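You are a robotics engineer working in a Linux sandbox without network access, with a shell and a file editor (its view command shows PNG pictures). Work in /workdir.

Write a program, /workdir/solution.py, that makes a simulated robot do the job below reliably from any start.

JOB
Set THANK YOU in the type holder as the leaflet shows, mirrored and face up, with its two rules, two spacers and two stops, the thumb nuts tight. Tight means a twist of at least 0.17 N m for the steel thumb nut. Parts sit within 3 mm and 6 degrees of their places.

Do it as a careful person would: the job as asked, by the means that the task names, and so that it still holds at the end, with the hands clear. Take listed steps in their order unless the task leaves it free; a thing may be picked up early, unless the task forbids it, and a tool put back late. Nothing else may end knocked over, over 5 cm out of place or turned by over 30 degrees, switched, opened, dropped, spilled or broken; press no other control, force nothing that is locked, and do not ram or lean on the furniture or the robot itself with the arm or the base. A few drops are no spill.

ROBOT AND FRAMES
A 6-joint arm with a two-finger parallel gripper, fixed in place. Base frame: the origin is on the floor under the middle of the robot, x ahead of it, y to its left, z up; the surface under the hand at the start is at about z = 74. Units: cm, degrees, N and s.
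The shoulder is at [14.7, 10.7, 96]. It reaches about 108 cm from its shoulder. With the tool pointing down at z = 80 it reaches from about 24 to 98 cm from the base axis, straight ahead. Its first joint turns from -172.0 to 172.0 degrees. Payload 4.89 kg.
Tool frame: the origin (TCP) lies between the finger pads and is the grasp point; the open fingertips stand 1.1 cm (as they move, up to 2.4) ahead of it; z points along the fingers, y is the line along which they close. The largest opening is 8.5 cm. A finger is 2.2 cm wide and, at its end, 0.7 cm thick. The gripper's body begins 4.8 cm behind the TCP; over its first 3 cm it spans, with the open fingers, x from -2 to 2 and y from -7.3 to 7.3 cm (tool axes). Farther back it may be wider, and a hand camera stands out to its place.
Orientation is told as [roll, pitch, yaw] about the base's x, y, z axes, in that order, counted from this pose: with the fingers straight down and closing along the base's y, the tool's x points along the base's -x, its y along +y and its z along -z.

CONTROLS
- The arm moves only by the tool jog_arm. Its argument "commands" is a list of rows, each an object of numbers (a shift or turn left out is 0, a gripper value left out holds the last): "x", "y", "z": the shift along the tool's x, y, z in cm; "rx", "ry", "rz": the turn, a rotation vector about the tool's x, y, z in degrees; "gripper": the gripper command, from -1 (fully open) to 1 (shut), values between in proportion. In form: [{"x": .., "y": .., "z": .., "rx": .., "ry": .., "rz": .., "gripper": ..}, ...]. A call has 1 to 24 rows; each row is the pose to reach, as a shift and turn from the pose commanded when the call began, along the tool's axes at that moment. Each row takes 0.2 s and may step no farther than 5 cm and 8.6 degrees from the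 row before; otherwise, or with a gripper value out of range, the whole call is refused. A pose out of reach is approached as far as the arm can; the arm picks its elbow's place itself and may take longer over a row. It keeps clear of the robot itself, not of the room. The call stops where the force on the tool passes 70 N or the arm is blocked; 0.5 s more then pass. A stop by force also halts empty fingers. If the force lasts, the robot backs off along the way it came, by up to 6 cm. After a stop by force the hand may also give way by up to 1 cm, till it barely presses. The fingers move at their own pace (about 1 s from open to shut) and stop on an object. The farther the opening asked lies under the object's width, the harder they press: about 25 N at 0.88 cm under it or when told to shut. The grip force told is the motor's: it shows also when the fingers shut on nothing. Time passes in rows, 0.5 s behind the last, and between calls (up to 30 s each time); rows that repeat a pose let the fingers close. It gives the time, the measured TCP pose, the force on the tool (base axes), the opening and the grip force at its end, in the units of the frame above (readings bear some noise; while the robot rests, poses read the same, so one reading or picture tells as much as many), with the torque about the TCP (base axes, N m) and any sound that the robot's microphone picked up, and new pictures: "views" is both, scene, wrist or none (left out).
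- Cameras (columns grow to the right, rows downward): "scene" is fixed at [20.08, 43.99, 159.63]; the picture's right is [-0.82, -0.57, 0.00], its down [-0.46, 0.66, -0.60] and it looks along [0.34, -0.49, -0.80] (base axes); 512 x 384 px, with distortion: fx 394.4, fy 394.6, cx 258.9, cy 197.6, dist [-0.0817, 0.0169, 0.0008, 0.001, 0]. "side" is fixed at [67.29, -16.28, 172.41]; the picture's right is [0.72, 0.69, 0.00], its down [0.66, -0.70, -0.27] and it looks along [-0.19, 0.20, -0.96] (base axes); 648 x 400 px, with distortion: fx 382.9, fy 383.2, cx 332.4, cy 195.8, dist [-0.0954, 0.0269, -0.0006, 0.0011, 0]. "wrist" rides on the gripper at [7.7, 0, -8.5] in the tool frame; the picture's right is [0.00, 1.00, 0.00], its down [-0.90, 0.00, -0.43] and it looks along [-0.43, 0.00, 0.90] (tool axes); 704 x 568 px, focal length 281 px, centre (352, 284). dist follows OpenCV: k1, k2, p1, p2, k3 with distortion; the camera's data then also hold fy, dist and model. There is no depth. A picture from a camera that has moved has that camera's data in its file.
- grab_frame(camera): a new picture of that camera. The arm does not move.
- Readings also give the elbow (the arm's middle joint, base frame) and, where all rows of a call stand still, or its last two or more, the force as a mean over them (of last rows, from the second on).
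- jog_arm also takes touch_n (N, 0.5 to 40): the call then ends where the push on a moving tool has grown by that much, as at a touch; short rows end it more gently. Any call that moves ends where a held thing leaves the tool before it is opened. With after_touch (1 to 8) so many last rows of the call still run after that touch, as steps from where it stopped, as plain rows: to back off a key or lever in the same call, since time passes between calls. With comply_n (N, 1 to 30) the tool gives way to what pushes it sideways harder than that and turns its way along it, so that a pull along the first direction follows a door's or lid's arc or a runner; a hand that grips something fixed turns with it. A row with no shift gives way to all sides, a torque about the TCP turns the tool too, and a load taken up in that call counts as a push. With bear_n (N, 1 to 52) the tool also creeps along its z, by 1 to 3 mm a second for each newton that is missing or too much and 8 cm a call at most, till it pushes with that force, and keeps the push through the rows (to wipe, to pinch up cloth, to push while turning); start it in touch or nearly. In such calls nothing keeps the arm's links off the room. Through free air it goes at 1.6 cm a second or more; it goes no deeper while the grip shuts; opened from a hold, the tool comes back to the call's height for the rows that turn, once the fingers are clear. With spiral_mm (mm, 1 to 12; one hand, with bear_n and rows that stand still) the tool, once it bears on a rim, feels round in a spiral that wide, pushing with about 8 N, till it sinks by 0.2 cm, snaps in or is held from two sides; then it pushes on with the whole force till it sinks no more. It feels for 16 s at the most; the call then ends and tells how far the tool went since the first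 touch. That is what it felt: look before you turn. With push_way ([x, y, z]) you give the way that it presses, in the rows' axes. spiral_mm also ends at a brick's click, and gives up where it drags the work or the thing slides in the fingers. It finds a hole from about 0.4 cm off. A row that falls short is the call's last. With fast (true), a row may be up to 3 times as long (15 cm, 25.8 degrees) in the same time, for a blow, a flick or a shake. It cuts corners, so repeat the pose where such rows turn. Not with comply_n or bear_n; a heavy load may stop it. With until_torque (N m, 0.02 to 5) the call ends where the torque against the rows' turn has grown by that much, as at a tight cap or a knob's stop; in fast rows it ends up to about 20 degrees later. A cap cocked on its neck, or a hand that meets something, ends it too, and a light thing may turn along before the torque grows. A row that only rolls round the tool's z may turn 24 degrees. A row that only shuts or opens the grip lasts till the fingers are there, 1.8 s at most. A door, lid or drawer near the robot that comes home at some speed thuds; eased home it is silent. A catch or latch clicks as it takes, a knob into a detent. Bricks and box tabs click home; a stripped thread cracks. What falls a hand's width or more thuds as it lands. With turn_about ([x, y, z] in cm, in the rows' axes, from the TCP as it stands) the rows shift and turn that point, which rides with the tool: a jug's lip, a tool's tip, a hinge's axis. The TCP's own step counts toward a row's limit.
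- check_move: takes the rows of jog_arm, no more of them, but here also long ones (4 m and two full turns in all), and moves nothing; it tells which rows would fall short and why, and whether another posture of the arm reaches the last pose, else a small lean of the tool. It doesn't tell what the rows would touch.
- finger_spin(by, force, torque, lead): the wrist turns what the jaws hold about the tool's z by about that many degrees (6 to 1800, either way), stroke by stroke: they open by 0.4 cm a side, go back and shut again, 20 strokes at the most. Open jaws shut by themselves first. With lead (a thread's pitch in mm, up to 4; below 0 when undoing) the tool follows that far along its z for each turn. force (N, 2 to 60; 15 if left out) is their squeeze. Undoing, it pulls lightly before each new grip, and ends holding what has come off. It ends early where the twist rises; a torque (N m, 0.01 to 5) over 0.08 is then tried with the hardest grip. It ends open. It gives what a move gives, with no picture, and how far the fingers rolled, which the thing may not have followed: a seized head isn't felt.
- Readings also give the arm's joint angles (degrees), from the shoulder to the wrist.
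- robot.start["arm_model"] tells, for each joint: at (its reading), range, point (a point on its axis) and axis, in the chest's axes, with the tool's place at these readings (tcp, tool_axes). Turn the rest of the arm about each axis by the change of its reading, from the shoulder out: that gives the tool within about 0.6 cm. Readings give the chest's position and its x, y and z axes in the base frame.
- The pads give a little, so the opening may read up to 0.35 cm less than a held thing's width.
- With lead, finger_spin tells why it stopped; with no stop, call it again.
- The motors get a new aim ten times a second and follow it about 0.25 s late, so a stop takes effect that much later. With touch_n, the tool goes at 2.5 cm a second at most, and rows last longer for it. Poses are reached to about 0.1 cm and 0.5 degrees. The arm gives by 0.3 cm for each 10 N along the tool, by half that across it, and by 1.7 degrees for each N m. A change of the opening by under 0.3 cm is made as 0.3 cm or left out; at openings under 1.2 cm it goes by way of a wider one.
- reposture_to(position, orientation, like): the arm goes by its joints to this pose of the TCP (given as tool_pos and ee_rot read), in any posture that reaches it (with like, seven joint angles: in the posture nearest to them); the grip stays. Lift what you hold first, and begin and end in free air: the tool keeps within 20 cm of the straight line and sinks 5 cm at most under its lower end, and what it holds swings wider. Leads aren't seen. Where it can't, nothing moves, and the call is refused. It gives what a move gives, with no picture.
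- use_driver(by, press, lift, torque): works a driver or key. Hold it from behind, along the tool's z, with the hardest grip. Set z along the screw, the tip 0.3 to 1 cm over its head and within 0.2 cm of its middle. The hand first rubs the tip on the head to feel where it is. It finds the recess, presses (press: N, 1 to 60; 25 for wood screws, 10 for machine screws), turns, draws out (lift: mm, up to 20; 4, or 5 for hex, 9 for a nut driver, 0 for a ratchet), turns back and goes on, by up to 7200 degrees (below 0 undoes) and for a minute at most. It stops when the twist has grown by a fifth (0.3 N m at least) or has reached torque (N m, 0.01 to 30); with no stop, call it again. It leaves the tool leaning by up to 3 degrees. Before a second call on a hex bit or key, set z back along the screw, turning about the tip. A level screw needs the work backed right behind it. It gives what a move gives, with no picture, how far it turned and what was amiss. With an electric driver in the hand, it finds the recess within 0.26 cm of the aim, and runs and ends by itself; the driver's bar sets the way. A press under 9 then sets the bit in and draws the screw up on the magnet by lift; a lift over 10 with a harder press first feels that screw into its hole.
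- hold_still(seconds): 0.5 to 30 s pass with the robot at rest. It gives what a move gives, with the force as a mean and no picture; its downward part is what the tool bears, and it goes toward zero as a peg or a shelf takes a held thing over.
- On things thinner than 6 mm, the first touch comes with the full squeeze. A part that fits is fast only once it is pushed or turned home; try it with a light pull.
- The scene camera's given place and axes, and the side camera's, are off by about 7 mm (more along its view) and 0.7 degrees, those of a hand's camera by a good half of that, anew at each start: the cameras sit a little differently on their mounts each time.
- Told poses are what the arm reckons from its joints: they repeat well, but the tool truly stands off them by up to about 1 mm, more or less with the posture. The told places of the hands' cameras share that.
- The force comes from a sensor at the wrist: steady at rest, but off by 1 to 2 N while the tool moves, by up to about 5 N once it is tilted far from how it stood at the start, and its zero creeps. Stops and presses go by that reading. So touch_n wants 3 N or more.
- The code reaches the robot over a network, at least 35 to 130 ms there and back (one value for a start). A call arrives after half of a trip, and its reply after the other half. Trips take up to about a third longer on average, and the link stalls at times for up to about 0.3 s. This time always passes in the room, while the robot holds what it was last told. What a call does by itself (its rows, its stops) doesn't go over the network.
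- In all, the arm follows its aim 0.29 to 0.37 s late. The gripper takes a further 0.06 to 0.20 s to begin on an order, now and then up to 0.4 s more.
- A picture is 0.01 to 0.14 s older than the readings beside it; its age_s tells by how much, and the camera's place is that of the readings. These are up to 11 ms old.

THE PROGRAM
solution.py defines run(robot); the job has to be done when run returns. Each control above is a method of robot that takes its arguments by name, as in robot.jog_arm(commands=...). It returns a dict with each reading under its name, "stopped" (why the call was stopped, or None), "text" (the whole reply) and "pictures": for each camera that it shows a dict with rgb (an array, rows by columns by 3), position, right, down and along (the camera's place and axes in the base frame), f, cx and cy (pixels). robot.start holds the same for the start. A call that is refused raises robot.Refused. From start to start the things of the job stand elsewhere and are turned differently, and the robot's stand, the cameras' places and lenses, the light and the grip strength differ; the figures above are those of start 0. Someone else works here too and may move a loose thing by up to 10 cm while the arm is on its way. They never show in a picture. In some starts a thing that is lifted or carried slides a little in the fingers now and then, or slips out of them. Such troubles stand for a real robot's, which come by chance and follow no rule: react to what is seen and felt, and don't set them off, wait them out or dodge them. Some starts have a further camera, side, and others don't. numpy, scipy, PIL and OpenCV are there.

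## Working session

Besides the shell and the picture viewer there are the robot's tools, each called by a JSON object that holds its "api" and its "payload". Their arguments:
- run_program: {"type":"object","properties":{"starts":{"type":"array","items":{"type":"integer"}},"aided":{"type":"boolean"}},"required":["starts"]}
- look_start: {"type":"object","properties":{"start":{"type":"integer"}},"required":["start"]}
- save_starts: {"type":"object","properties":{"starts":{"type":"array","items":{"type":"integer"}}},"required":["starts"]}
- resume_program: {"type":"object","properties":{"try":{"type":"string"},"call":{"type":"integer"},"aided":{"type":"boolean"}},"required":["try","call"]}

Start 0 reads:
t: 0.0
tool_pos: [48.21, -17.18, 105.43]
ee_rot: [0.0, 0.0, 0.1]
wrist_force: [0.0, 0.0, 0.0]
torque: [0.0, 0.0, 0.0]
opening: 8.51
gripper_force: 0.0
joint angles: [-39.3, -6.3, 0.0, 109.0, 102.7, 90.1, -39.3]
elbow: [2.81, 3.49, 138.21]
chest position: [0.0, 0.01, 95.98]
chest axes: [[1.0, 0.0004, 0.0], [-0.0004, 1.0, 0.0], [0.0, 0.0, 1.0]]
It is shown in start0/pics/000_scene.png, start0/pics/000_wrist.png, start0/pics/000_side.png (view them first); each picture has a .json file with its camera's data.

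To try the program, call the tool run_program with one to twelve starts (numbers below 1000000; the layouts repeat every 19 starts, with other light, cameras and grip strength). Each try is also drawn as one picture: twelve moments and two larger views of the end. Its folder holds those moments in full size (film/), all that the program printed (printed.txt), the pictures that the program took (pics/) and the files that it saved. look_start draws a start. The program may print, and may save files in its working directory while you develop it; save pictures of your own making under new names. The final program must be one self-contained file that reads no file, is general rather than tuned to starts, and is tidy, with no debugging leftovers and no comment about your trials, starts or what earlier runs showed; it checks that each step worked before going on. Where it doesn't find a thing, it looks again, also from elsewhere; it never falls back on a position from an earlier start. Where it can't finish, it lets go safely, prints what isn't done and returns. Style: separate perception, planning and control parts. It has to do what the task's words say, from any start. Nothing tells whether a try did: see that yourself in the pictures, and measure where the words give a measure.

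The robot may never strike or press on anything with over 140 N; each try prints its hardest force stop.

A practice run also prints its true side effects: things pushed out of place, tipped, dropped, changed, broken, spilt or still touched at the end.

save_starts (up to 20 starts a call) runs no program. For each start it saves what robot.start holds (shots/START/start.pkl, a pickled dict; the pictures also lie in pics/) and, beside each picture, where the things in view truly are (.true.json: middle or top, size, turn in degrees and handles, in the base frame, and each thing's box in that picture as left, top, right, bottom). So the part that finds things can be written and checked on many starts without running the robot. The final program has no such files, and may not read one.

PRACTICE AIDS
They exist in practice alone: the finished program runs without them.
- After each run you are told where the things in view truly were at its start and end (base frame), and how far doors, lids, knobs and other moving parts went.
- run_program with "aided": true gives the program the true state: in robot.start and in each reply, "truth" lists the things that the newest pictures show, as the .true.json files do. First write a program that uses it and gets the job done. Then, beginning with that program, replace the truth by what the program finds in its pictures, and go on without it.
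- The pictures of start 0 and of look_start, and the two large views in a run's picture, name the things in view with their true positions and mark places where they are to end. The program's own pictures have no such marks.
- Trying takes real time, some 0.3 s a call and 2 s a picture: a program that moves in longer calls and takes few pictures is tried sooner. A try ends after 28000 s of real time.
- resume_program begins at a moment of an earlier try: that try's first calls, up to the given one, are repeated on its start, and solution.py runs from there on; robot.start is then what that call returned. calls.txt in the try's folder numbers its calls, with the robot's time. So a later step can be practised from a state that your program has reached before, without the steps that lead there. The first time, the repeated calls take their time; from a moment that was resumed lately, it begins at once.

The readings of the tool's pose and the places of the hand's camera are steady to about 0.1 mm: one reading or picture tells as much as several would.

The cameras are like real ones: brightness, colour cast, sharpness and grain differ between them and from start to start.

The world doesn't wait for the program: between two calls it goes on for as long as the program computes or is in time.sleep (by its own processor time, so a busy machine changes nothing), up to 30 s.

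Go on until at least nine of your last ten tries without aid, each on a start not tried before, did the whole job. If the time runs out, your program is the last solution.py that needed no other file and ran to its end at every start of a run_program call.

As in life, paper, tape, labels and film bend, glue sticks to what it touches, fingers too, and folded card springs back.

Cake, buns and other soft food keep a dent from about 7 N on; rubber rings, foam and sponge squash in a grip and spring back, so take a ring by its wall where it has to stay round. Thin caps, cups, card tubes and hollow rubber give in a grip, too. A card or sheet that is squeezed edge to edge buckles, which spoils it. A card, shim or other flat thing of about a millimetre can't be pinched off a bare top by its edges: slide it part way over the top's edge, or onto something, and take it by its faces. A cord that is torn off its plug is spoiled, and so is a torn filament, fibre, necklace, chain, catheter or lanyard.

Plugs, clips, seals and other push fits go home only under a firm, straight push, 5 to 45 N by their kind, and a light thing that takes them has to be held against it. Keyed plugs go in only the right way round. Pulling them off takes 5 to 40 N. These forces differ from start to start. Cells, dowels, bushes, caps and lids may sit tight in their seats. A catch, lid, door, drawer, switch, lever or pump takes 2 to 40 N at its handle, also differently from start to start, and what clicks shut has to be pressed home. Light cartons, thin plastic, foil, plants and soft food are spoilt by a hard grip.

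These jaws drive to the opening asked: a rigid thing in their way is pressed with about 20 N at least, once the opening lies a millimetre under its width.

```bash
cd /workdir && ls -laR . | head -50 && cat start0/pics/*.json; nproc; free -g; python3 -V; pip list 2>/dev/null
```

```text
.:
total 16
drwxr-xr-x  4 agent agent 4096 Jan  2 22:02 .
drwxr-xr-x 22 root  root  4096 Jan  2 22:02 ..
drwxr-xr-x  2 agent agent 4096 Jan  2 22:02 pics
drwxr-xr-x  3 agent agent 4096 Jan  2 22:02 start0

./pics:
total 8
drwxr-xr-x 2 agent agent 4096 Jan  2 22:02 .
drwxr-xr-x 4 agent agent 4096 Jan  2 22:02 ..

./start0:
total 12
drwxr-xr-x 3 agent agent 4096 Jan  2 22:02 .
drwxr-xr-x 4 agent agent 4096 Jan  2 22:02 ..
drwxr-xr-x 2 agent agent 4096 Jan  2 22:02 pics

./start0/pics:
total 1224
drwxr-xr-x 2 agent agent   4096 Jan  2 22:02 .
drwxr-xr-x 3 agent agent   4096 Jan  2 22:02 ..
-rw-r--r-- 1 agent agent    273 Jan  1  1970 000_scene.json
-rw-r--r-- 1 agent agent 340361 Jan  1  1970 000_scene.png
-rw-r--r-- 1 agent agent    274 Jan  1  1970 000_side.json
-rw-r--r-- 1 agent agent 427763 Jan  1  1970 000_side.png
-rw-r--r-- 1 agent agent    193 Jan  1  1970 000_wrist.json
-rw-r--r-- 1 agent agent 457263 Jan  1  1970 000_wrist.png
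{"position": [20.08, 43.99, 159.63], "right": [-0.8215, -0.5703, 0.0], "down": [-0.4574, 0.6589, -0.5972], "along": [0.3406, -0.4906, -0.8021], "f": 394.4, "cx": 258.9, "cy": 197.6, "fy": 394.6, "dist": [-0.0817, 0.0169, 0.0008, 0.001, 0], "model": "radial", "age_s": 0.08}{"position": [67.29, -16.28, 172.41], "right": [0.7239, 0.6899, 0.0], "down": [0.664, -0.6967, -0.2716], "along": [-0.1874, 0.1966, -0.9624], "f": 382.9, "cx": 332.4, "cy": 195.8, "fy": 383.2, "dist": [-0.0954, 0.0269, -0.0006, 0.0011, 0], "model": "radial", "age_s": 0.069}{"position": [40.55, -17.22, 113.91], "right": [-0.0028, 1.0, -0.0007], "down": [0.9024, 0.0028, 0.431], "along": [0.431, 0.0006, -0.9024], "f": 281.2, "cx": 352.0, "cy": 284.0, "age_s": 0.025}2
               total        used        free      shared  buff/cache   available
Mem:               3           0           3           0           0           3
Swap:              0           0           0
Python 3.13.15
```

View /workdir/start0/pics/000_scene.png

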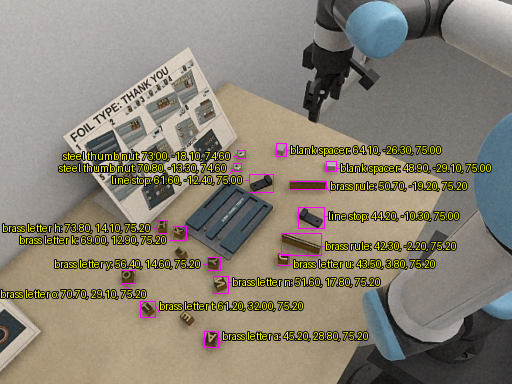

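View /workdir/start0/pics/000_wrist.png

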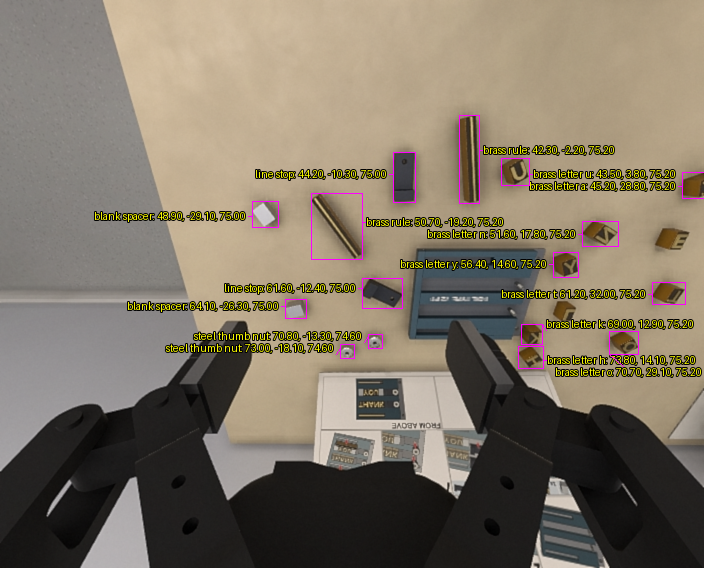

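View /workdir/start0/pics/000_side.png

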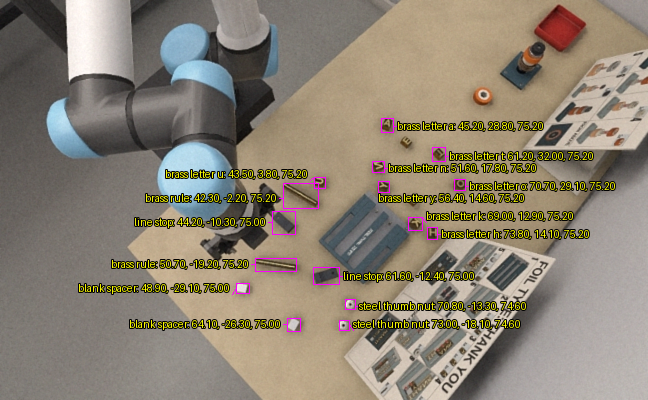

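{"api": "save_starts", "payload": {"starts": [0,1,2,3,4,5,6,7,8,9,10,11,12,13,14,15,16,17,18]}}

```text
shots/0: start.pkl, pics/000_scene.true.json, pics/000_wrist.true.json, pics/000_side.true.json
shots/1: start.pkl, pics/000_scene.true.json, pics/000_wrist.true.json, pics/000_side.true.json
shots/2: start.pkl, pics/000_scene.true.json, pics/000_wrist.true.json, pics/000_side.true.json
shots/3: start.pkl, pics/000_scene.true.json, pics/000_wrist.true.json, pics/000_side.true.json
shots/4: start.pkl, pics/000_scene.true.json, pics/000_wrist.true.json, pics/000_side.true.json
shots/5: start.pkl, pics/000_scene.true.json, pics/000_wrist.true.json, pics/000_side.true.json
shots/6: start.pkl, pics/000_scene.true.json, pics/000_wrist.true.json, pics/000_side.true.json
shots/7: start.pkl, pics/000_scene.true.json, pics/000_wrist.true.json, pics/000_side.true.json
shots/8: start.pkl, pics/000_scene.true.json, pics/000_wrist.true.json, pics/000_side.true.json
shots/9: start.pkl, pics/000_scene.true.json, pics/000_wrist.true.json, pics/000_side.true.json
shots/10: start.pkl, pics/000_scene.true.json, pics/000_wrist.true.json, pics/000_side.true.json
shots/11: start.pkl, pics/000_scene.true.json, pics/000_wrist.true.json, pics/000_side.true.json
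shots/12: start.pkl, pics/000_scene.true.json, pics/000_wrist.true.json, pics/000_side.true.json
shots/13: start.pkl, pics/000_scene.true.json, pics/000_wrist.true.json, pics/000_side.true.json
shots/14: start.pkl, pics/000_scene.true.json, pics/000_wrist.true.json, pics/000_side.true.json
shots/15: start.pkl, pics/000_scene.true.json, pics/000_wrist.true.json, pics/000_side.true.json
shots/16: start.pkl, pics/000_scene.true.json, pics/000_wrist.true.json, pics/000_side.true.json
shots/17: start.pkl, pics/000_scene.true.json, pics/000_wrist.true.json, pics/000_side.true.json
shots/18: start.pkl, pics/000_scene.true.json, pics/000_wrist.true.json, pics/000_side.true.json
```

```bash
cd /workdir; cat shots/0/pics/000_scene.true.json | python3 -m json.tool --compact | head -c 6000; echo; python3 -c "
import pickle
s=pickle.load(open('shots/0/start.pkl','rb'))
for k,v in s.items():
    if k=='pictures':
        for c,p in v.items(): print(c,{a:(b if a!='rgb' else b.shape) for a,b in p.items()})
    else: print(k,':',v)
"
```

```text
{"time_s":0.0,"things":[{"name":"brass letter t","centre":[61.2,32.0,75.2],"size":[1.8,2.5,2.3],"yaw":-98.0,"tilt":0,"foot_top_z":[74.0,76.3],"box":[140,301,155,317]},{"name":"brass letter h","centre":[73.8,14.1,75.2],"size":[2.0,2.5,2.3],"yaw":-139.0,"tilt":0,"foot_top_z":[74.0,76.3],"box":[157,220,167,233]},{"name":"brass letter a","centre":[45.2,28.8,75.2],"size":[2.2,2.5,2.3],"yaw":22.0,"tilt":0,"foot_top_z":[74.0,76.3],"box":[204,331,218,347]},{"name":"brass letter n","centre":[51.6,17.8,75.2],"size":[2.1,2.5,2.3],"yaw":153.0,"tilt":0,"foot_top_z":[74.0,76.3],"box":[213,276,228,293]},{"name":"brass letter k","centre":[69.0,12.9,75.2],"size":[1.9,2.5,2.3],"yaw":96.0,"tilt":0,"foot_top_z":[74.0,76.3],"box":[173,226,186,240]},{"name":"blank spacer","centre":[48.9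,-29.1,75.0],"size":[2.0,2.5,2.0],"yaw":-58.0,"tilt":0,"foot_top_z":[74.0,75.9],"box":[326,161,336,171]},{"name":"brass letter y","centre":[56.4,14.6,75.2],"size":[2.0,2.5,2.3],"yaw":115.0,"tilt":0,"foot_top_z":[74.0,76.3],"box":[207,257,220,270]},{"name":"brass letter o","centre":[70.7,29.1,75.2],"size":[2.3,2.5,2.3],"yaw":130.0,"tilt":0,"foot_top_z":[74.0,76.3],"box":[121,270,135,283]},{"name":"brass letter u","centre":[43.5,3.8,75.2],"size":[1.8,2.5,2.3],"yaw":122.0,"tilt":0,"foot_top_z":[74.0,76.3],"box":[277,254,289,265]},{"name":"blank spacer","centre":[64.1,-26.3,75.0],"size":[2.0,2.5,2.0],"yaw":-166.0,"tilt":0,"foot_top_z":[74.0,75.9],"box":[276,143,286,156]},{"name":"brass rule","centre":[50.7,-19.2,75.2],"size":[10.0,1.3,2.3],"yaw":35.0,"tilt":0,"foot_top_z":[74.0,76.3],"box":[289,181,326,189]},{"name":"line stop","centre":[44.2,-10.3,75.0],"size":[5.9,2.5,2.0],"yaw":2.0,"tilt":0,"foot_top_z":[74.0,75.9],"box":[298,207,324,228]},{"name":"brass rule","centre":[42.3,-2.2,75.2],"size":[10.0,1.3,2.3],"yaw":13.0,"tilt":0,"foot_top_z":[74.0,76.3],"box":[281,233,321,255]},{"name":"line stop","centre":[61.6,-12.4,75.0],"size":[5.9,2.5,2.0],"yaw":-118.0,"tilt":0,"foot_top_z":[74.0,75.9],"box":[249,174,273,192]},{"name":"steel thumb nut","centre":[73.0,-18.1,74.6],"size":[2.3,2.3,1.3],"yaw":49.0,"tilt":0,"foot_top_z":[74.0,75.3],"box":[237,150,245,158]},{"name":"steel thumb nut","centre":[70.8,-13.3,74.6],"size":[2.3,2.3,1.3],"yaw":33.0,"tilt":0,"foot_top_z":[74.0,75.3],"box":[233,163,241,171]}]}

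stopped : None
text : t: 0.0
tool_pos: [48.21, -17.18, 105.43]
ee_rot: [0.0, 0.0, 0.1]
wrist_force: [0.0, 0.0, 0.0]
torque: [0.0, 0.0, 0.0]
opening: 8.51
gripper_force: 0.0
joint angles: [-39.3, -6.3, 0.0, 109.0, 102.7, 90.1, -39.3]
elbow: [2.81, 3.49, 138.21]
chest position: [0.0, 0.01, 95.98]
chest axes: [[1.0, 0.0004, 0.0], [-0.0004, 1.0, 0.0], [0.0, 0.0, 1.0]]
t : 0.0
tool_pos : [48.21, -17.18, 105.43]
ee_rot : [0.0, 0.0, 0.1]
wrist_force : [0.0, 0.0, 0.0]
torque : [0.0, 0.0, 0.0]
opening : 8.51
gripper_force : 0.0
joint angles : [-39.3, -6.3, 0.0, 109.0, 102.7, 90.1, -39.3]
elbow : [2.81, 3.49, 138.21]
chest position : [0.0, 0.01, 95.98]
chest axes : [[1.0, 0.0004, 0.0], [-0.0004, 1.0, 0.0], [0.0, 0.0, 1.0]]
scene {'position': array([ 20.08,  43.99, 159.63]), 'right': array([-0.8215, -0.5703,  0.    ]), 'down': array([-0.4574,  0.6589, -0.5972]), 'along': array([ 0.3406, -0.4906, -0.8021]), 'f': 394.4, 'cx': 258.9, 'cy': 197.6, 'fy': 394.6, 'dist': array([-0.0817,  0.0169,  0.0008,  0.001 ,  0.    ]), 'model': 'radial', 'age_s': 0.08, 'rgb': (384, 512, 3)}
wrist {'position': array([ 40.55, -17.22, 113.91]), 'right': array([-2.8e-03,  1.0e+00, -7.0e-04]), 'down': array([0.9024, 0.0028, 0.431 ]), 'along': array([ 4.310e-01,  6.000e-04, -9.024e-01]), 'f': 281.2, 'cx': 352.0, 'cy': 284.0, 'age_s': 0.025, 'rgb': (568, 704, 3)}
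side {'position': array([ 67.29, -16.28, 172.41]), 'right': array([0.7239, 0.6899, 0.    ]), 'down': array([ 0.664 , -0.6967, -0.2716]), 'along': array([-0.1874,  0.1966, -0.9624]), 'f': 382.9, 'cx': 332.4, 'cy': 195.8, 'fy': 383.2, 'dist': array([-0.0954,  0.0269, -0.0006,  0.0011,  0.    ]), 'model': 'radial', 'age_s': 0.069, 'rgb': (400, 648, 3)}
arm_model : {'at': [-39.26, -6.33, 0.0, 108.99, 102.67, 90.05, -39.3], 'range': [[-170.0, 170.0], [-95.0, 112.0], [0.0, 0.0], [2.0, 164.0], [-66.0, 273.0], [-170.0, 170.0], [-175.0, 175.0]], 'point': [[6.0, 0.0, 0.0], [14.73, 10.69, 0.0], [14.73, 10.69, 0.0], [2.81, 3.51, 42.24], [32.43, -20.69, 33.65], [40.47, -10.86, 33.65], [48.2, -17.2, 23.65]], 'axis': [[0.0, 0.0, 1.0], [0.6328, 0.7743, 0.0], [0.0, 0.0, 0.0], [0.6328, 0.7743, 0.0], [-0.6328, -0.7743, 0.0], [-0.7743, 0.6328, -0.0002], [-0.0004, -0.0008, -1.0]], 'slides': [False, False, False, False, False, False, False], 'tcp': [48.2, -17.21, 9.45], 'tool_axes': [[-1.0, -0.0009, 0.0004], [-0.0009, 1.0, -0.0008], [-0.0004, -0.0008, -1.0]]}
```

```bash
cd /workdir && python3 -c "
import cv2,numpy as np
ims=[cv2.imread(f'shots/{i}/pics/000_scene.png') for i in range(19)]
print([i.shape for i in ims])
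ims=[cv2.resize(i,(512,384)) for i in ims]+[np.zeros((384,512,3),np.uint8)]
cv2.imwrite('pics/scenes_a.png',np.vstack([np.hstack(ims[r*3:r*3+3]) for r in range(3)]))
cv2.imwrite('pics/scenes_b.png',np.vstack([np.hstack(ims[9+r*3:9+r*3+3]) for r in range(3)]))
"
```

```text
[(384, 512, 3), (384, 512, 3), (384, 512, 3), (384, 512, 3), (384, 512, 3), (384, 512, 3), (384, 512, 3), (384, 512, 3), (384, 512, 3), (384, 512, 3), (384, 512, 3), (384, 512, 3), (384, 512, 3), (384, 512, 3), (384, 512, 3), (384, 512, 3), (384, 512, 3), (384, 512, 3), (384, 512, 3)]
```

View /workdir/pics/scenes_a.png

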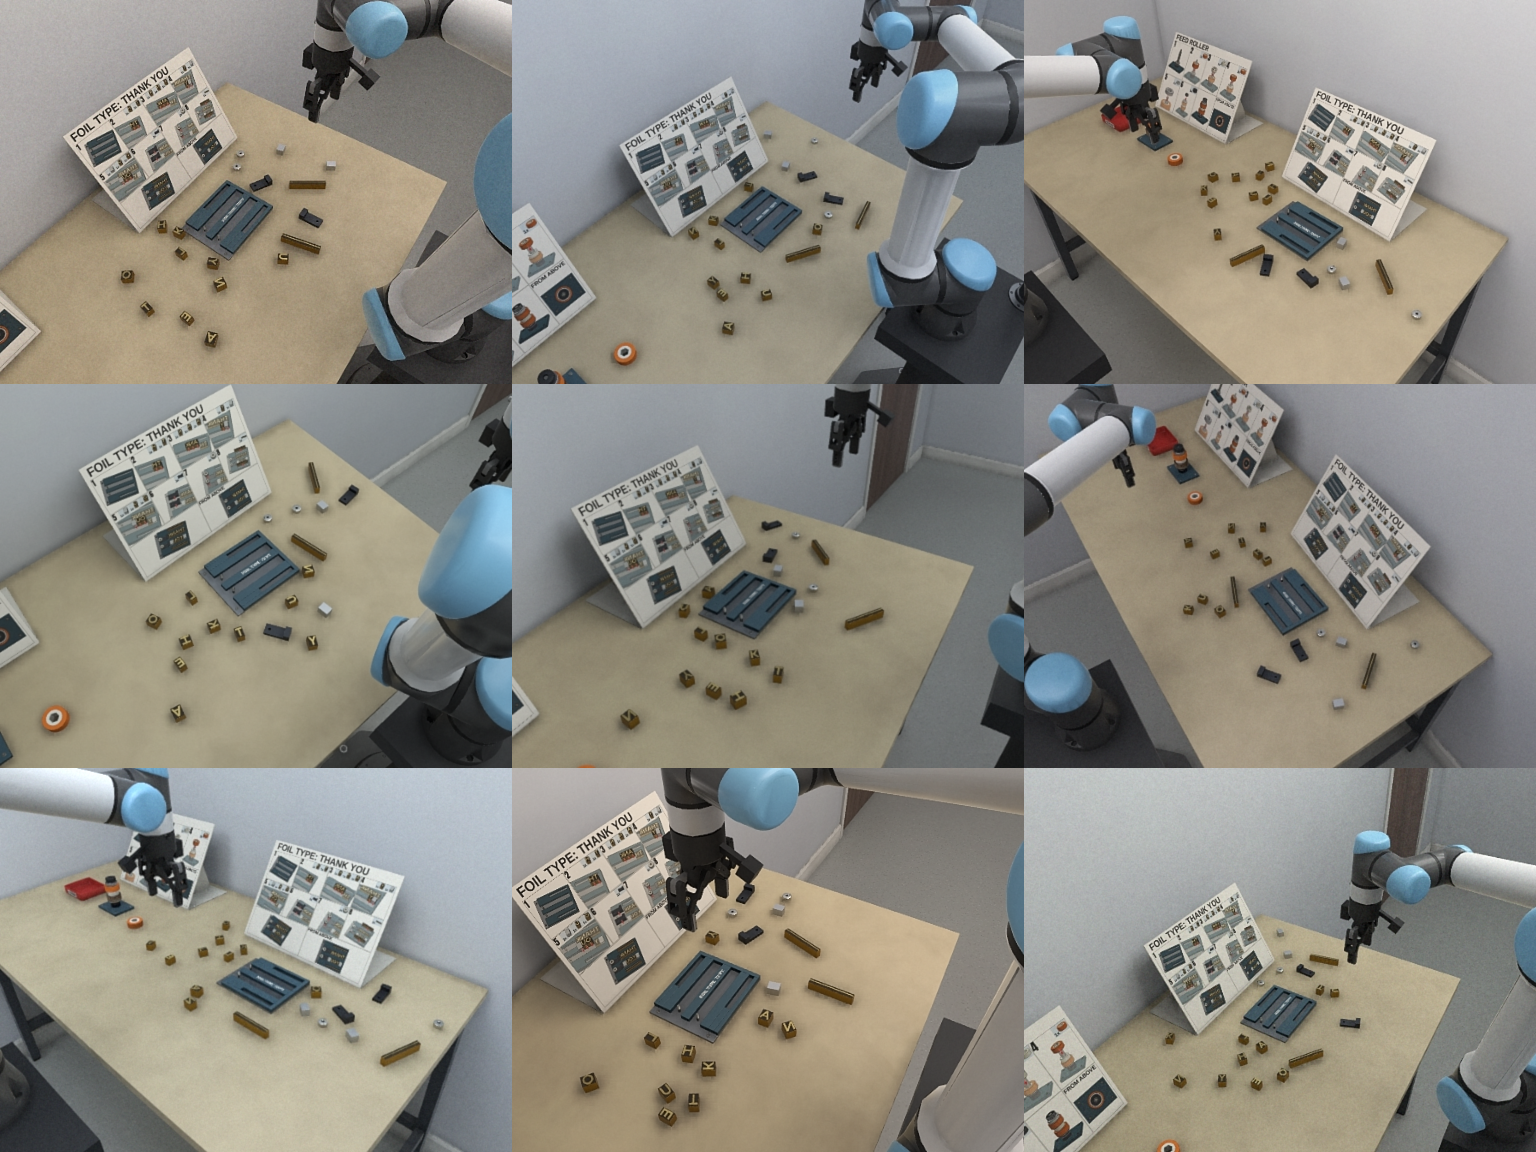

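View /workdir/pics/scenes_b.png

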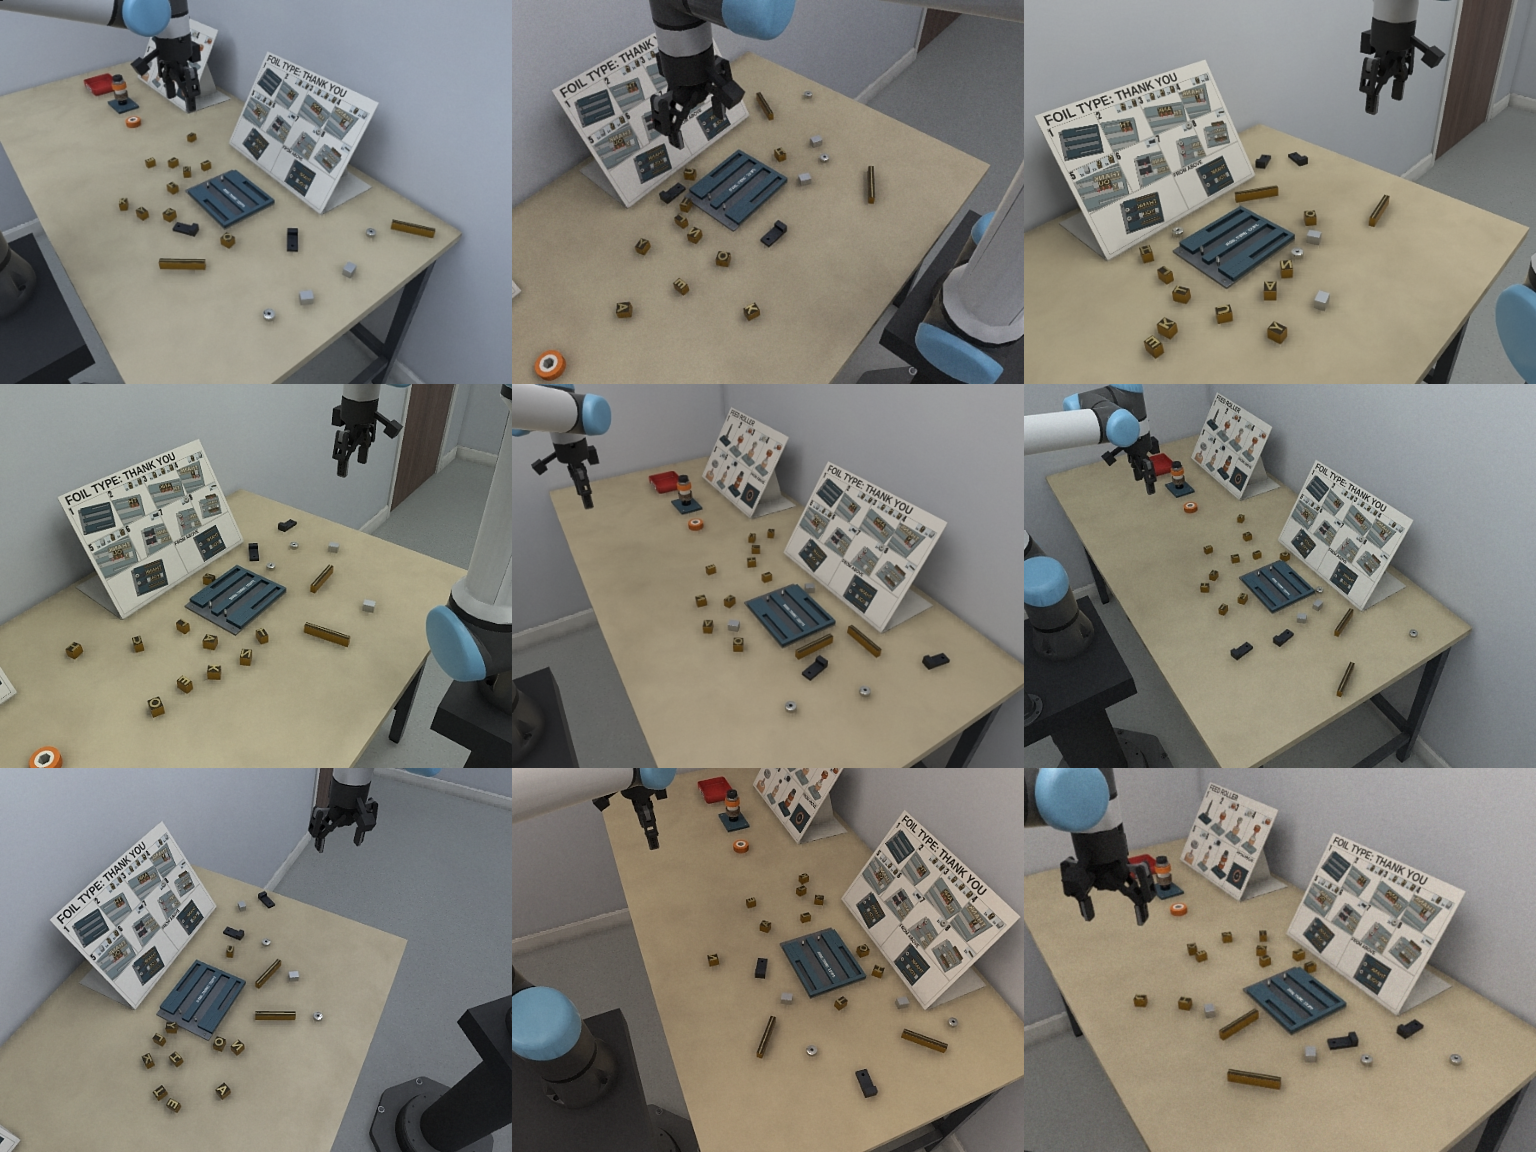

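```bash
cd /workdir && python3 -c "
import json,pickle
for i in range(19):
    s=pickle.load(open(f'shots/{i}/start.pkl','rb'))
    T={}
    for c in ['scene','wrist','side']:
        for t in json.load(open(f'shots/{i}/pics/000_{c}.true.json'))['things']:
            T[(t['name'],tuple(t['centre']))]=t
    print(i,s['tool_pos'],s['ee_rot'],s['joint angles'],s['chest position'],s['chest axes'][0],len(T),s['pictures']['wrist']['f'],s['pictures']['wrist']['rgb'].shape,list(s['pictures']))
    print('   ',' '.join(f\"{t['name'].split()[-1]}({t['centre'][0]:.0f},{t['centre'][1]:.0f},{t['foot_top_z'][0]}{'!' if t['tilt'] else ''})\" for t in T.values()))
print({k[0]:t['size'] for k,t in T.items()})
"
```

```text
0 [48.21, -17.18, 105.43] [0.0, 0.0, 0.1] [-39.3, -6.3, 0.0, 109.0, 102.7, 90.1, -39.3] [0.0, 0.01, 95.98] [1.0, 0.0004, 0.0] 16 281.2 (568, 704, 3) ['scene', 'wrist', 'side']
    t(61,32,74.0) h(74,14,74.0) a(45,29,74.0) n(52,18,74.0) k(69,13,74.0) spacer(49,-29,74.0) y(56,15,74.0) o(71,29,74.0) u(44,4,74.0) spacer(64,-26,74.0) rule(51,-19,74.0) stop(44,-10,74.0) rule(42,-2,74.0) stop(62,-12,74.0) nut(73,-18,74.0) nut(71,-13,74.0)
1 [50.88, -28.75, 108.22] [0.0, 0.0, 0.0] [-47.2, 3.8, 0.0, 95.0, 98.8, 90.0, -47.3] [0.01, -0.0, 95.98] [1.0, 0.0004, 0.0] 16 281.2 (568, 704, 3) ['scene', 'wrist', 'side']
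    t(73,-5,74.0) h(51,21,74.0) a(45,34,74.0) n(73,19,74.0) k(72,12,74.0) spacer(70,-20,74.0) y(57,27,74.0) o(47,-5,74.0) u(44,21,74.0) spacer(85,-28,74.0) rule(40,-18,74.0) stop(50,-18,74.0) rule(45,5,74.0) stop(62,-21,74.0) nut(70,-36,74.0) nut(48,-12,74.0)
2 [54.79, 11.82, 102.09] [0.0, -0.1, 0.1] [-1.9, 1.4, 0.0, 106.7, 108.2, 90.0, -2.0] [-0.01, -0.02, 96.0] [1.0, 0.0004, 0.0] 16 281.2 (568, 704, 3) ['scene', 'wrist', 'side']
    t(87,2,74.0) h(84,-6,74.0) a(81,7,74.0) n(92,3,74.0) k(70,10,74.0) spacer(69,-45,74.0) y(60,-8,74.0) o(76,13,74.0) u(78,-4,74.0) spacer(80,-36,74.0) rule(60,-20,74.0) stop(65,-36,74.0) rule(78,-51,74.0) stop(60,-26,74.0) nut(73,-63,74.0) nut(71,-39,74.0)
3 [32.64, -29.7, 103.58] [0.1, 0.0, 0.0] [-67.8, -14.2, 0.0, 118.1, 103.7, 90.0, -67.7] [-0.0, -0.0, 96.0] [1.0, 0.0004, 0.0] 16 281.2 (568, 704, 3) ['scene', 'wrist', 'side']
    t(50,19,74.0) h(56,29,74.0) a(44,40,74.0) n(53,-4,74.0) k(55,22,74.0) spacer(65,-21,74.0) y(38,8,74.0) o(65,32,74.0) u(49,5,74.0) spacer(42,0,74.0) rule(74,-26,74.0) stop(45,12,74.0) rule(58,-9,74.0) stop(64,-29,74.0) nut(69,-15,74.0) nut(72,-7,74.0)
4 [60.82, -17.08, 105.84] [0.0, -0.1, 0.1] [-30.8, 10.0, 0.0, 91.5, 101.6, 90.0, -30.9] [0.0, -0.01, 96.0] [1.0, 0.0004, 0.0] 16 281.2 (568, 704, 3) ['scene', 'wrist', 'side']
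    t(54,23,74.0) h(57,33,74.0) a(82,9,74.0) n(71,47,74.0) k(61,22,74.0) spacer(61,2,74.0) y(69,34,74.0) o(70,22,74.0) u(83,18,74.0) spacer(72,-8,74.0) rule(46,-2,74.0) stop(78,-13,74.0) rule(67,-21,74.0) stop(86,-28,74.0) nut(61,-6,74.0) nut(77,-26,74.0)
5 [40.64, 46.91, 105.58] [0.0, 0.0, 0.0] [40.3, 11.3, 0.0, 90.3, 101.6, 90.0, 40.2] [-0.01, -0.01, 96.02] [1.0, 0.0004, 0.0] 16 281.2 (568, 704, 3) ['scene', 'wrist', 'side']
    t(67,33,74.0) h(69,26,74.0) a(53,42,74.0) n(67,40,74.0) k(41,19,74.0) spacer(71,-13,74.0) y(76,35,74.0) o(48,14,74.0) u(46,20,74.0) spacer(60,-27,74.0) rule(55,17,74.0) stop(60,-9,74.0) rule(72,-24,74.0) stop(50,-11,74.0) nut(88,-25,74.0) nut(68,-8,74.0)
6 [55.66, 6.8, 100.78] [0.0, 0.0, 0.2] [-7.7, 2.0, 0.0, 108.1, 110.2, 90.0, -7.8] [0.01, 0.0, 96.01] [1.0, 0.0, 0.0] 16 281.2 (568, 704, 3) ['scene', 'wrist', 'side']
    t(71,14,74.0) h(79,16,74.0) a(58,2,74.0) n(53,-1,74.0) k(80,6,74.0) spacer(70,-37,74.0) y(64,29,74.0) o(77,-21,74.0) u(87,21,74.0) spacer(70,-23,74.0) rule(57,-17,74.0) stop(88,-34,74.0) rule(72,-48,74.0) stop(75,-31,74.0) nut(86,-50,74.0) nut(69,-29,74.0)
7 [55.94, -3.76, 104.22] [0.0, 0.0, 0.0] [-19.8, 0.5, 0.0, 104.4, 104.9, 90.0, -19.8] [0.0, -0.02, 96.01] [1.0, 0.0, 0.0] 16 281.2 (568, 704, 3) ['scene', 'wrist', 'side']
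    t(50,14,74.0) h(57,6,74.0) a(48,-8,74.0) n(42,-8,74.0) k(51,7,74.0) spacer(61,-39,74.0) y(70,-23,74.0) o(69,20,74.0) u(55,15,74.0) spacer(50,-16,74.0) rule(39,-21,74.0) stop(63,-28,74.0) rule(51,-31,74.0) stop(72,-41,74.0) nut(62,-45,74.0) nut(71,-33,74.0)
8 [49.35, -10.1, 105.01] [0.0, 0.0, 0.0] [-30.6, -7.7, 0.0, 110.9, 103.2, 90.0, -30.6] [-0.01, 0.01, 95.99] [1.0, 0.0004, 0.0] 16 281.2 (568, 704, 3) ['scene', 'wrist', 'side']
    t(66,-23,74.0) h(71,13,74.0) a(68,7,74.0) n(80,28,74.0) k(93,18,74.0) spacer(85,-34,74.0) y(71,22,74.0) o(58,12,74.0) u(62,-24,74.0) spacer(94,-45,74.0) rule(72,-38,74.0) stop(75,-30,74.0) rule(56,4,74.0) stop(52,-15,74.0) nut(82,-26,74.0) nut(84,-17,74.0)
9 [55.23, 9.04, 101.34] [0.0, 0.0, 0.0] [-5.1, 1.7, 0.0, 107.6, 109.2, 90.1, -5.1] [-0.01, 0.01, 96.0] [1.0, 0.0004, 0.0] 16 281.2 (568, 704, 3) ['scene', 'wrist', 'side']
    t(69,33,74.0) h(52,14,74.0) a(46,4,74.0) n(59,18,74.0) k(38,15,74.0) spacer(56,-35,74.0) y(41,9,74.0) o(52,-12,74.0) u(58,24,74.0) spacer(68,-35,74.0) rule(40,-12,74.0) stop(47,-2,74.0) rule(89,-36,74.0) stop(64,-21,74.0) nut(80,-30,74.0) nut(47,-33,74.0)
10 [53.55, 16.71, 108.15] [0.0, 0.0, -0.1] [3.9, -0.2, 0.0, 99.2, 99.0, 90.0, 4.0] [-0.02, -0.0, 96.01] [1.0, 0.0, 0.0] 16 281.2 (568, 704, 3) ['scene', 'wrist', 'side']
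    t(67,13,74.0) h(61,-13,74.0) a(57,39,74.0) n(59,18,74.0) k(38,24,74.0) spacer(57,-22,74.0) y(66,27,74.0) o(50,18,74.0) u(73,6,74.0) spacer(51,-10,74.0) rule(76,-25,74.0) stop(73,12,74.0) rule(38,-19,74.0) stop(47,7,74.0) nut(70,-37,74.0) nut(52,-19,74.0)
11 [56.45, -18.85, 101.25] [0.0, 0.0, 0.1] [-34.9, 6.9, 0.0, 102.1, 109.0, 90.0, -35.0] [-0.0, -0.0, 96.01] [1.0, 0.0004, 0.0] 16 281.2 (568, 704, 3) ['scene', 'wrist', 'side']
    t(68,23,74.0) h(82,21,74.0) a(57,12,74.0) n(59,6,74.0) k(64,30,74.0) spacer(49,8,74.0) y(50,18,74.0) o(66,-9,74.0) u(59,21,74.0) spacer(61,-5,74.0) rule(56,-22,74.0) stop(85,-29,74.0) rule(81,-9,74.0) stop(91,-22,74.0) nut(61,1,74.0) nut(84,12,74.0)
12 [53.64, -18.75, 102.82] [0.0, 0.0, 0.2] [-36.7, 2.6, 0.0, 104.4, 107.0, 90.0, -36.8] [0.0, 0.01, 95.99] [1.0, 0.0004, 0.0] 16 281.2 (568, 704, 3) ['scene', 'wrist', 'side']
    t(54,14,74.0) h(82,41,74.0) a(62,22,74.0) n(53,21,74.0) k(55,28,74.0) spacer(40,-9,74.0) y(76,6,74.0) o(58,40,74.0) u(73,32,74.0) spacer(60,-25,74.0) rule(55,-11,74.0) stop(77,-28,74.0) rule(43,5,74.0) stop(76,-10,74.0) nut(68,-8,74.0) nut(69,-20,74.0)
13 [35.51, 46.74, 99.45] [0.0, 0.0, 0.1] [43.7, 9.6, 0.0, 101.7, 111.3, 90.0, 43.6] [0.01, -0.01, 96.01] [1.0, 0.0004, 0.0] 16 281.2 (568, 704, 3) ['scene', 'wrist', 'side']
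    t(79,36,74.0) h(74,31,74.0) a(52,12,74.0) n(54,22,74.0) k(61,18,74.0) spacer(82,12,74.0) y(88,42,74.0) o(56,3,74.0) u(81,42,74.0) spacer(58,9,74.0) rule(82,-11,74.0) stop(92,-24,74.0) rule(70,-7,74.0) stop(67,-12,74.0) nut(57,-18,74.0) nut(72,-22,74.0)
14 [40.41, 18.13, 105.93] [0.0, 0.0, 0.0] [7.6, -16.6, 0.0, 116.3, 99.7, 90.0, 7.6] [-0.02, 0.01, 96.01] [1.0, 0.0, 0.0] 16 281.2 (568, 704, 3) ['scene', 'wrist', 'side']
    t(48,-9,74.0) h(48,2,74.0) a(72,18,74.0) n(55,-8,74.0) k(76,28,74.0) spacer(72,-23,74.0) y(53,6,74.0) o(77,1,74.0) u(63,9,74.0) spacer(65,-24,74.0) rule(61,-48,74.0) stop(45,-25,74.0) rule(74,-32,74.0) stop(57,-27,74.0) nut(76,-18,74.0) nut(87,-46,74.0)
15 [50.51, 37.03, 108.54] [-0.1, 0.0, 0.0] [26.4, 10.1, 0.0, 87.3, 97.5, 90.1, 26.4] [0.01, -0.0, 96.01] [1.0, 0.0, 0.0] 16 281.2 (568, 704, 3) ['scene', 'wrist', 'side']
    t(21,88,74.0) h(28,83,74.0) a(17,74,74.0) n(26,68,74.0) k(29,89,74.0) spacer(42,48,74.0) y(36,82,74.0) o(28,72,74.0) u(55,62,74.0) spacer(72,54,74.0) rule(32,57,74.0) stop(62,60,74.0) rule(44,55,74.0) stop(72,46,74.0) nut(55,52,74.0) nut(28,47,74.0)
16 [34.07, 38.73, 104.73] [0.0, -0.1, 0.0] [37.8, -2.9, 0.0, 107.0, 104.1, 90.0, 37.8] [-0.0, -0.0, 96.01] [1.0, 0.0, 0.0] 16 281.2 (568, 704, 3) ['scene', 'wrist', 'side']
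    t(65,-2,74.0) h(78,3,74.0) a(58,28,74.0) n(41,22,74.0) k(76,42,74.0) spacer(54,4,74.0) y(76,32,74.0) o(78,10,74.0) u(73,38,74.0) spacer(79,-8,74.0) rule(78,-18,74.0) stop(52,16,74.0) rule(45,-4,74.0) stop(61,-22,74.0) nut(87,-17,74.0) nut(53,-11,74.0)
17 [43.97, -8.64, 105.71] [0.0, 0.0, 0.0] [-32.9, -16.4, 0.0, 116.5, 100.1, 90.0, -32.9] [0.01, -0.0, 96.01] [1.0, 0.0, 0.0] 16 281.2 (568, 704, 3) ['scene', 'wrist', 'side']
    t(78,-38,74.0) h(60,-12,74.0) a(88,-14,74.0) n(83,-35,74.0) k(84,-25,74.0) spacer(58,-18,74.0) y(91,-24,74.0) o(81,-7,74.0) u(59,-2,74.0) spacer(48,-41,74.0) rule(40,-32,74.0) stop(60,-61,74.0) rule(55,-26,74.0) stop(53,-47,74.0) nut(49,-52,74.0) nut(52,-70,74.0)
18 [52.65, 19.28, 98.75] [0.0, 0.0, 0.0] [7.1, 3.5, 0.0, 109.7, 113.3, 90.0, 7.0] [-0.02, 0.01, 96.0] [1.0, 0.0, 0.0] 16 281.2 (568, 704, 3) ['scene', 'wrist', 'side']
    t(46,32,74.0) h(52,29,74.0) a(42,15,74.0) n(71,27,74.0) k(58,26,74.0) spacer(74,16,74.0) y(78,39,74.0) o(72,-0,74.0) u(68,37,74.0) spacer(68,-27,74.0) rule(60,-30,74.0) stop(34,-2,74.0) rule(50,12,74.0) stop(52,-6,74.0) nut(66,-33,74.0) nut(89,-27,74.0)
{'brass letter t': [1.8, 2.5, 2.3], 'brass letter h': [2.0, 2.5, 2.3], 'brass letter a': [2.2, 2.5, 2.3], 'brass letter n': [2.1, 2.5, 2.3], 'brass letter k': [1.9, 2.5, 2.3], 'blank spacer': [2.0, 2.5, 2.0], 'brass letter y': [2.0, 2.5, 2.3], 'brass letter o': [2.3, 2.5, 2.3], 'brass letter u': [1.8, 2.5, 2.3], 'brass rule': [10.0, 1.3, 2.3], 'line stop': [5.9, 2.5, 2.0], 'steel thumb nut': [2.3, 2.3, 1.3]}
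```

{"api": "look_start", "payload": {"start": 11}}

```text
t: 0.0
tool_pos: [56.45, -18.85, 101.25]
ee_rot: [0.0, 0.0, 0.1]
wrist_force: [0.0, 0.0, 0.0]
torque: [0.0, 0.0, 0.0]
opening: 8.53
gripper_force: 0.0
joint angles: [-34.9, 6.9, 0.0, 102.1, 109.0, 90.0, -35.0]
elbow: [10.59, -2.29, 138.19]
chest position: [-0.0, -0.0, 96.01]
chest axes: [[1.0, 0.0004, 0.0], [-0.0004, 1.0, 0.0], [0.0, 0.0, 1.0]]
pictures: runs/002_start11/pics/000_scene.png, runs/002_start11/pics/000_wrist.png, runs/002_start11/pics/000_side.png
```

```bash
cd /workdir && mkdir -p dev && cat > dev/util.py <<'EOF'
import numpy as np, cv2, json, pickle
def load(path):
    c=json.load(open(path.replace('.png','.json')))
    for k in ('position','right','down','along'): c[k]=np.array(c[k],float)
    c['rgb']=cv2.imread(path)[:,:,::-1].copy()
    return c
def ray(c,u,v):
    p=np.array([[[u,v]]],float)
    K=np.array([[c['f'],0,c['cx']],[0,c.get('fy',c['f']),c['cy']],[0,0,1]])
    x,y=cv2.undistortPoints(p,K,np.array(c.get('dist',[0]*5),float))[0,0]
    d=c['along']+x*c['right']+y*c['down']
    return d/np.linalg.norm(d)
def onz(c,u,v,z):
    d=ray(c,u,v); return c['position']+d*(z-c['position'][2])/d[2]
def proj(c,P):
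    P=np.asarray(P,float)-c['position']
    x=P@c['right']/(P@c['along']); y=P@c['down']/(P@c['along'])
    if 'dist' in c:
        k1,k2,p1,p2,k3=c['dist']; r2=x*x+y*y; g=1+k1*r2+k2*r2**2+k3*r2**3
        x,y=x*g+2*p1*x*y+p2*(r2+2*x*x), y*g+p1*(r2+2*y*y)+2*p2*x*y
    return np.stack([c['cx']+c['f']*x,c['cy']+c.get('fy',c['f'])*y],-1)
def tri(obs):
    A=np.zeros((3,3));b=np.zeros(3)
    for c,u,v in obs:
        d=ray(c,u,v);M=np.eye(3)-np.outer(d,d);A+=M;b+=M@c['position']
    return np.linalg.solve(A,b)
def save(path,rgb): cv2.imwrite(path,np.ascontiguousarray(rgb[:,:,::-1]) if rgb.ndim==3 else rgb)
EOF
cd /workdir && python3 -c "
import sys; sys.path.insert(0,'dev')
from util import *
w=load('shots/0/pics/000_wrist.png');s=load('shots/0/pics/000_scene.png');d=load('shots/0/pics/000_side.png')
print(onz(w,320,373,74),onz(w,550,373,74))
print(onz(s,237,136,74),onz(s,139,232,74))
print(tri([(s,190,47),(d,505,415)]),tri([(s,64,136),(d,556,286)]))
for p in [(416,249),(545,249),(409,338),(530,338)]: print(onz(w,*p,75))
a=[cv2.imread(f'shots/{i}/pics/000_{c}.png') for i in (15,17) for c in ('scene','side','wrist')]
a=[cv2.resize(x,(int(x.shape[1]*450/x.shape[0]),450)) for x in a]
cv2.imwrite('pics/t.png',np.vstack([np.hstack(a[:3]),np.hstack(a[3:])]))
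"
```

```text
[ 77.90776552 -23.0723492   74.        ] [77.76061207 19.52056785 74.        ]
[ 75.42015814 -23.91992776  74.        ] [75.4333418  18.16027181 74.        ]
[ 90.39465871 -14.30527791 108.40995574] [97.39287156 16.23977911 94.9473907 ]
[53.49189368 -7.94839808 75.        ]
[53.43529754 10.70966734 75.        ]
[69.20529846 -7.54487185 75.        ]
[69.13760791 12.86787166 75.        ]
```

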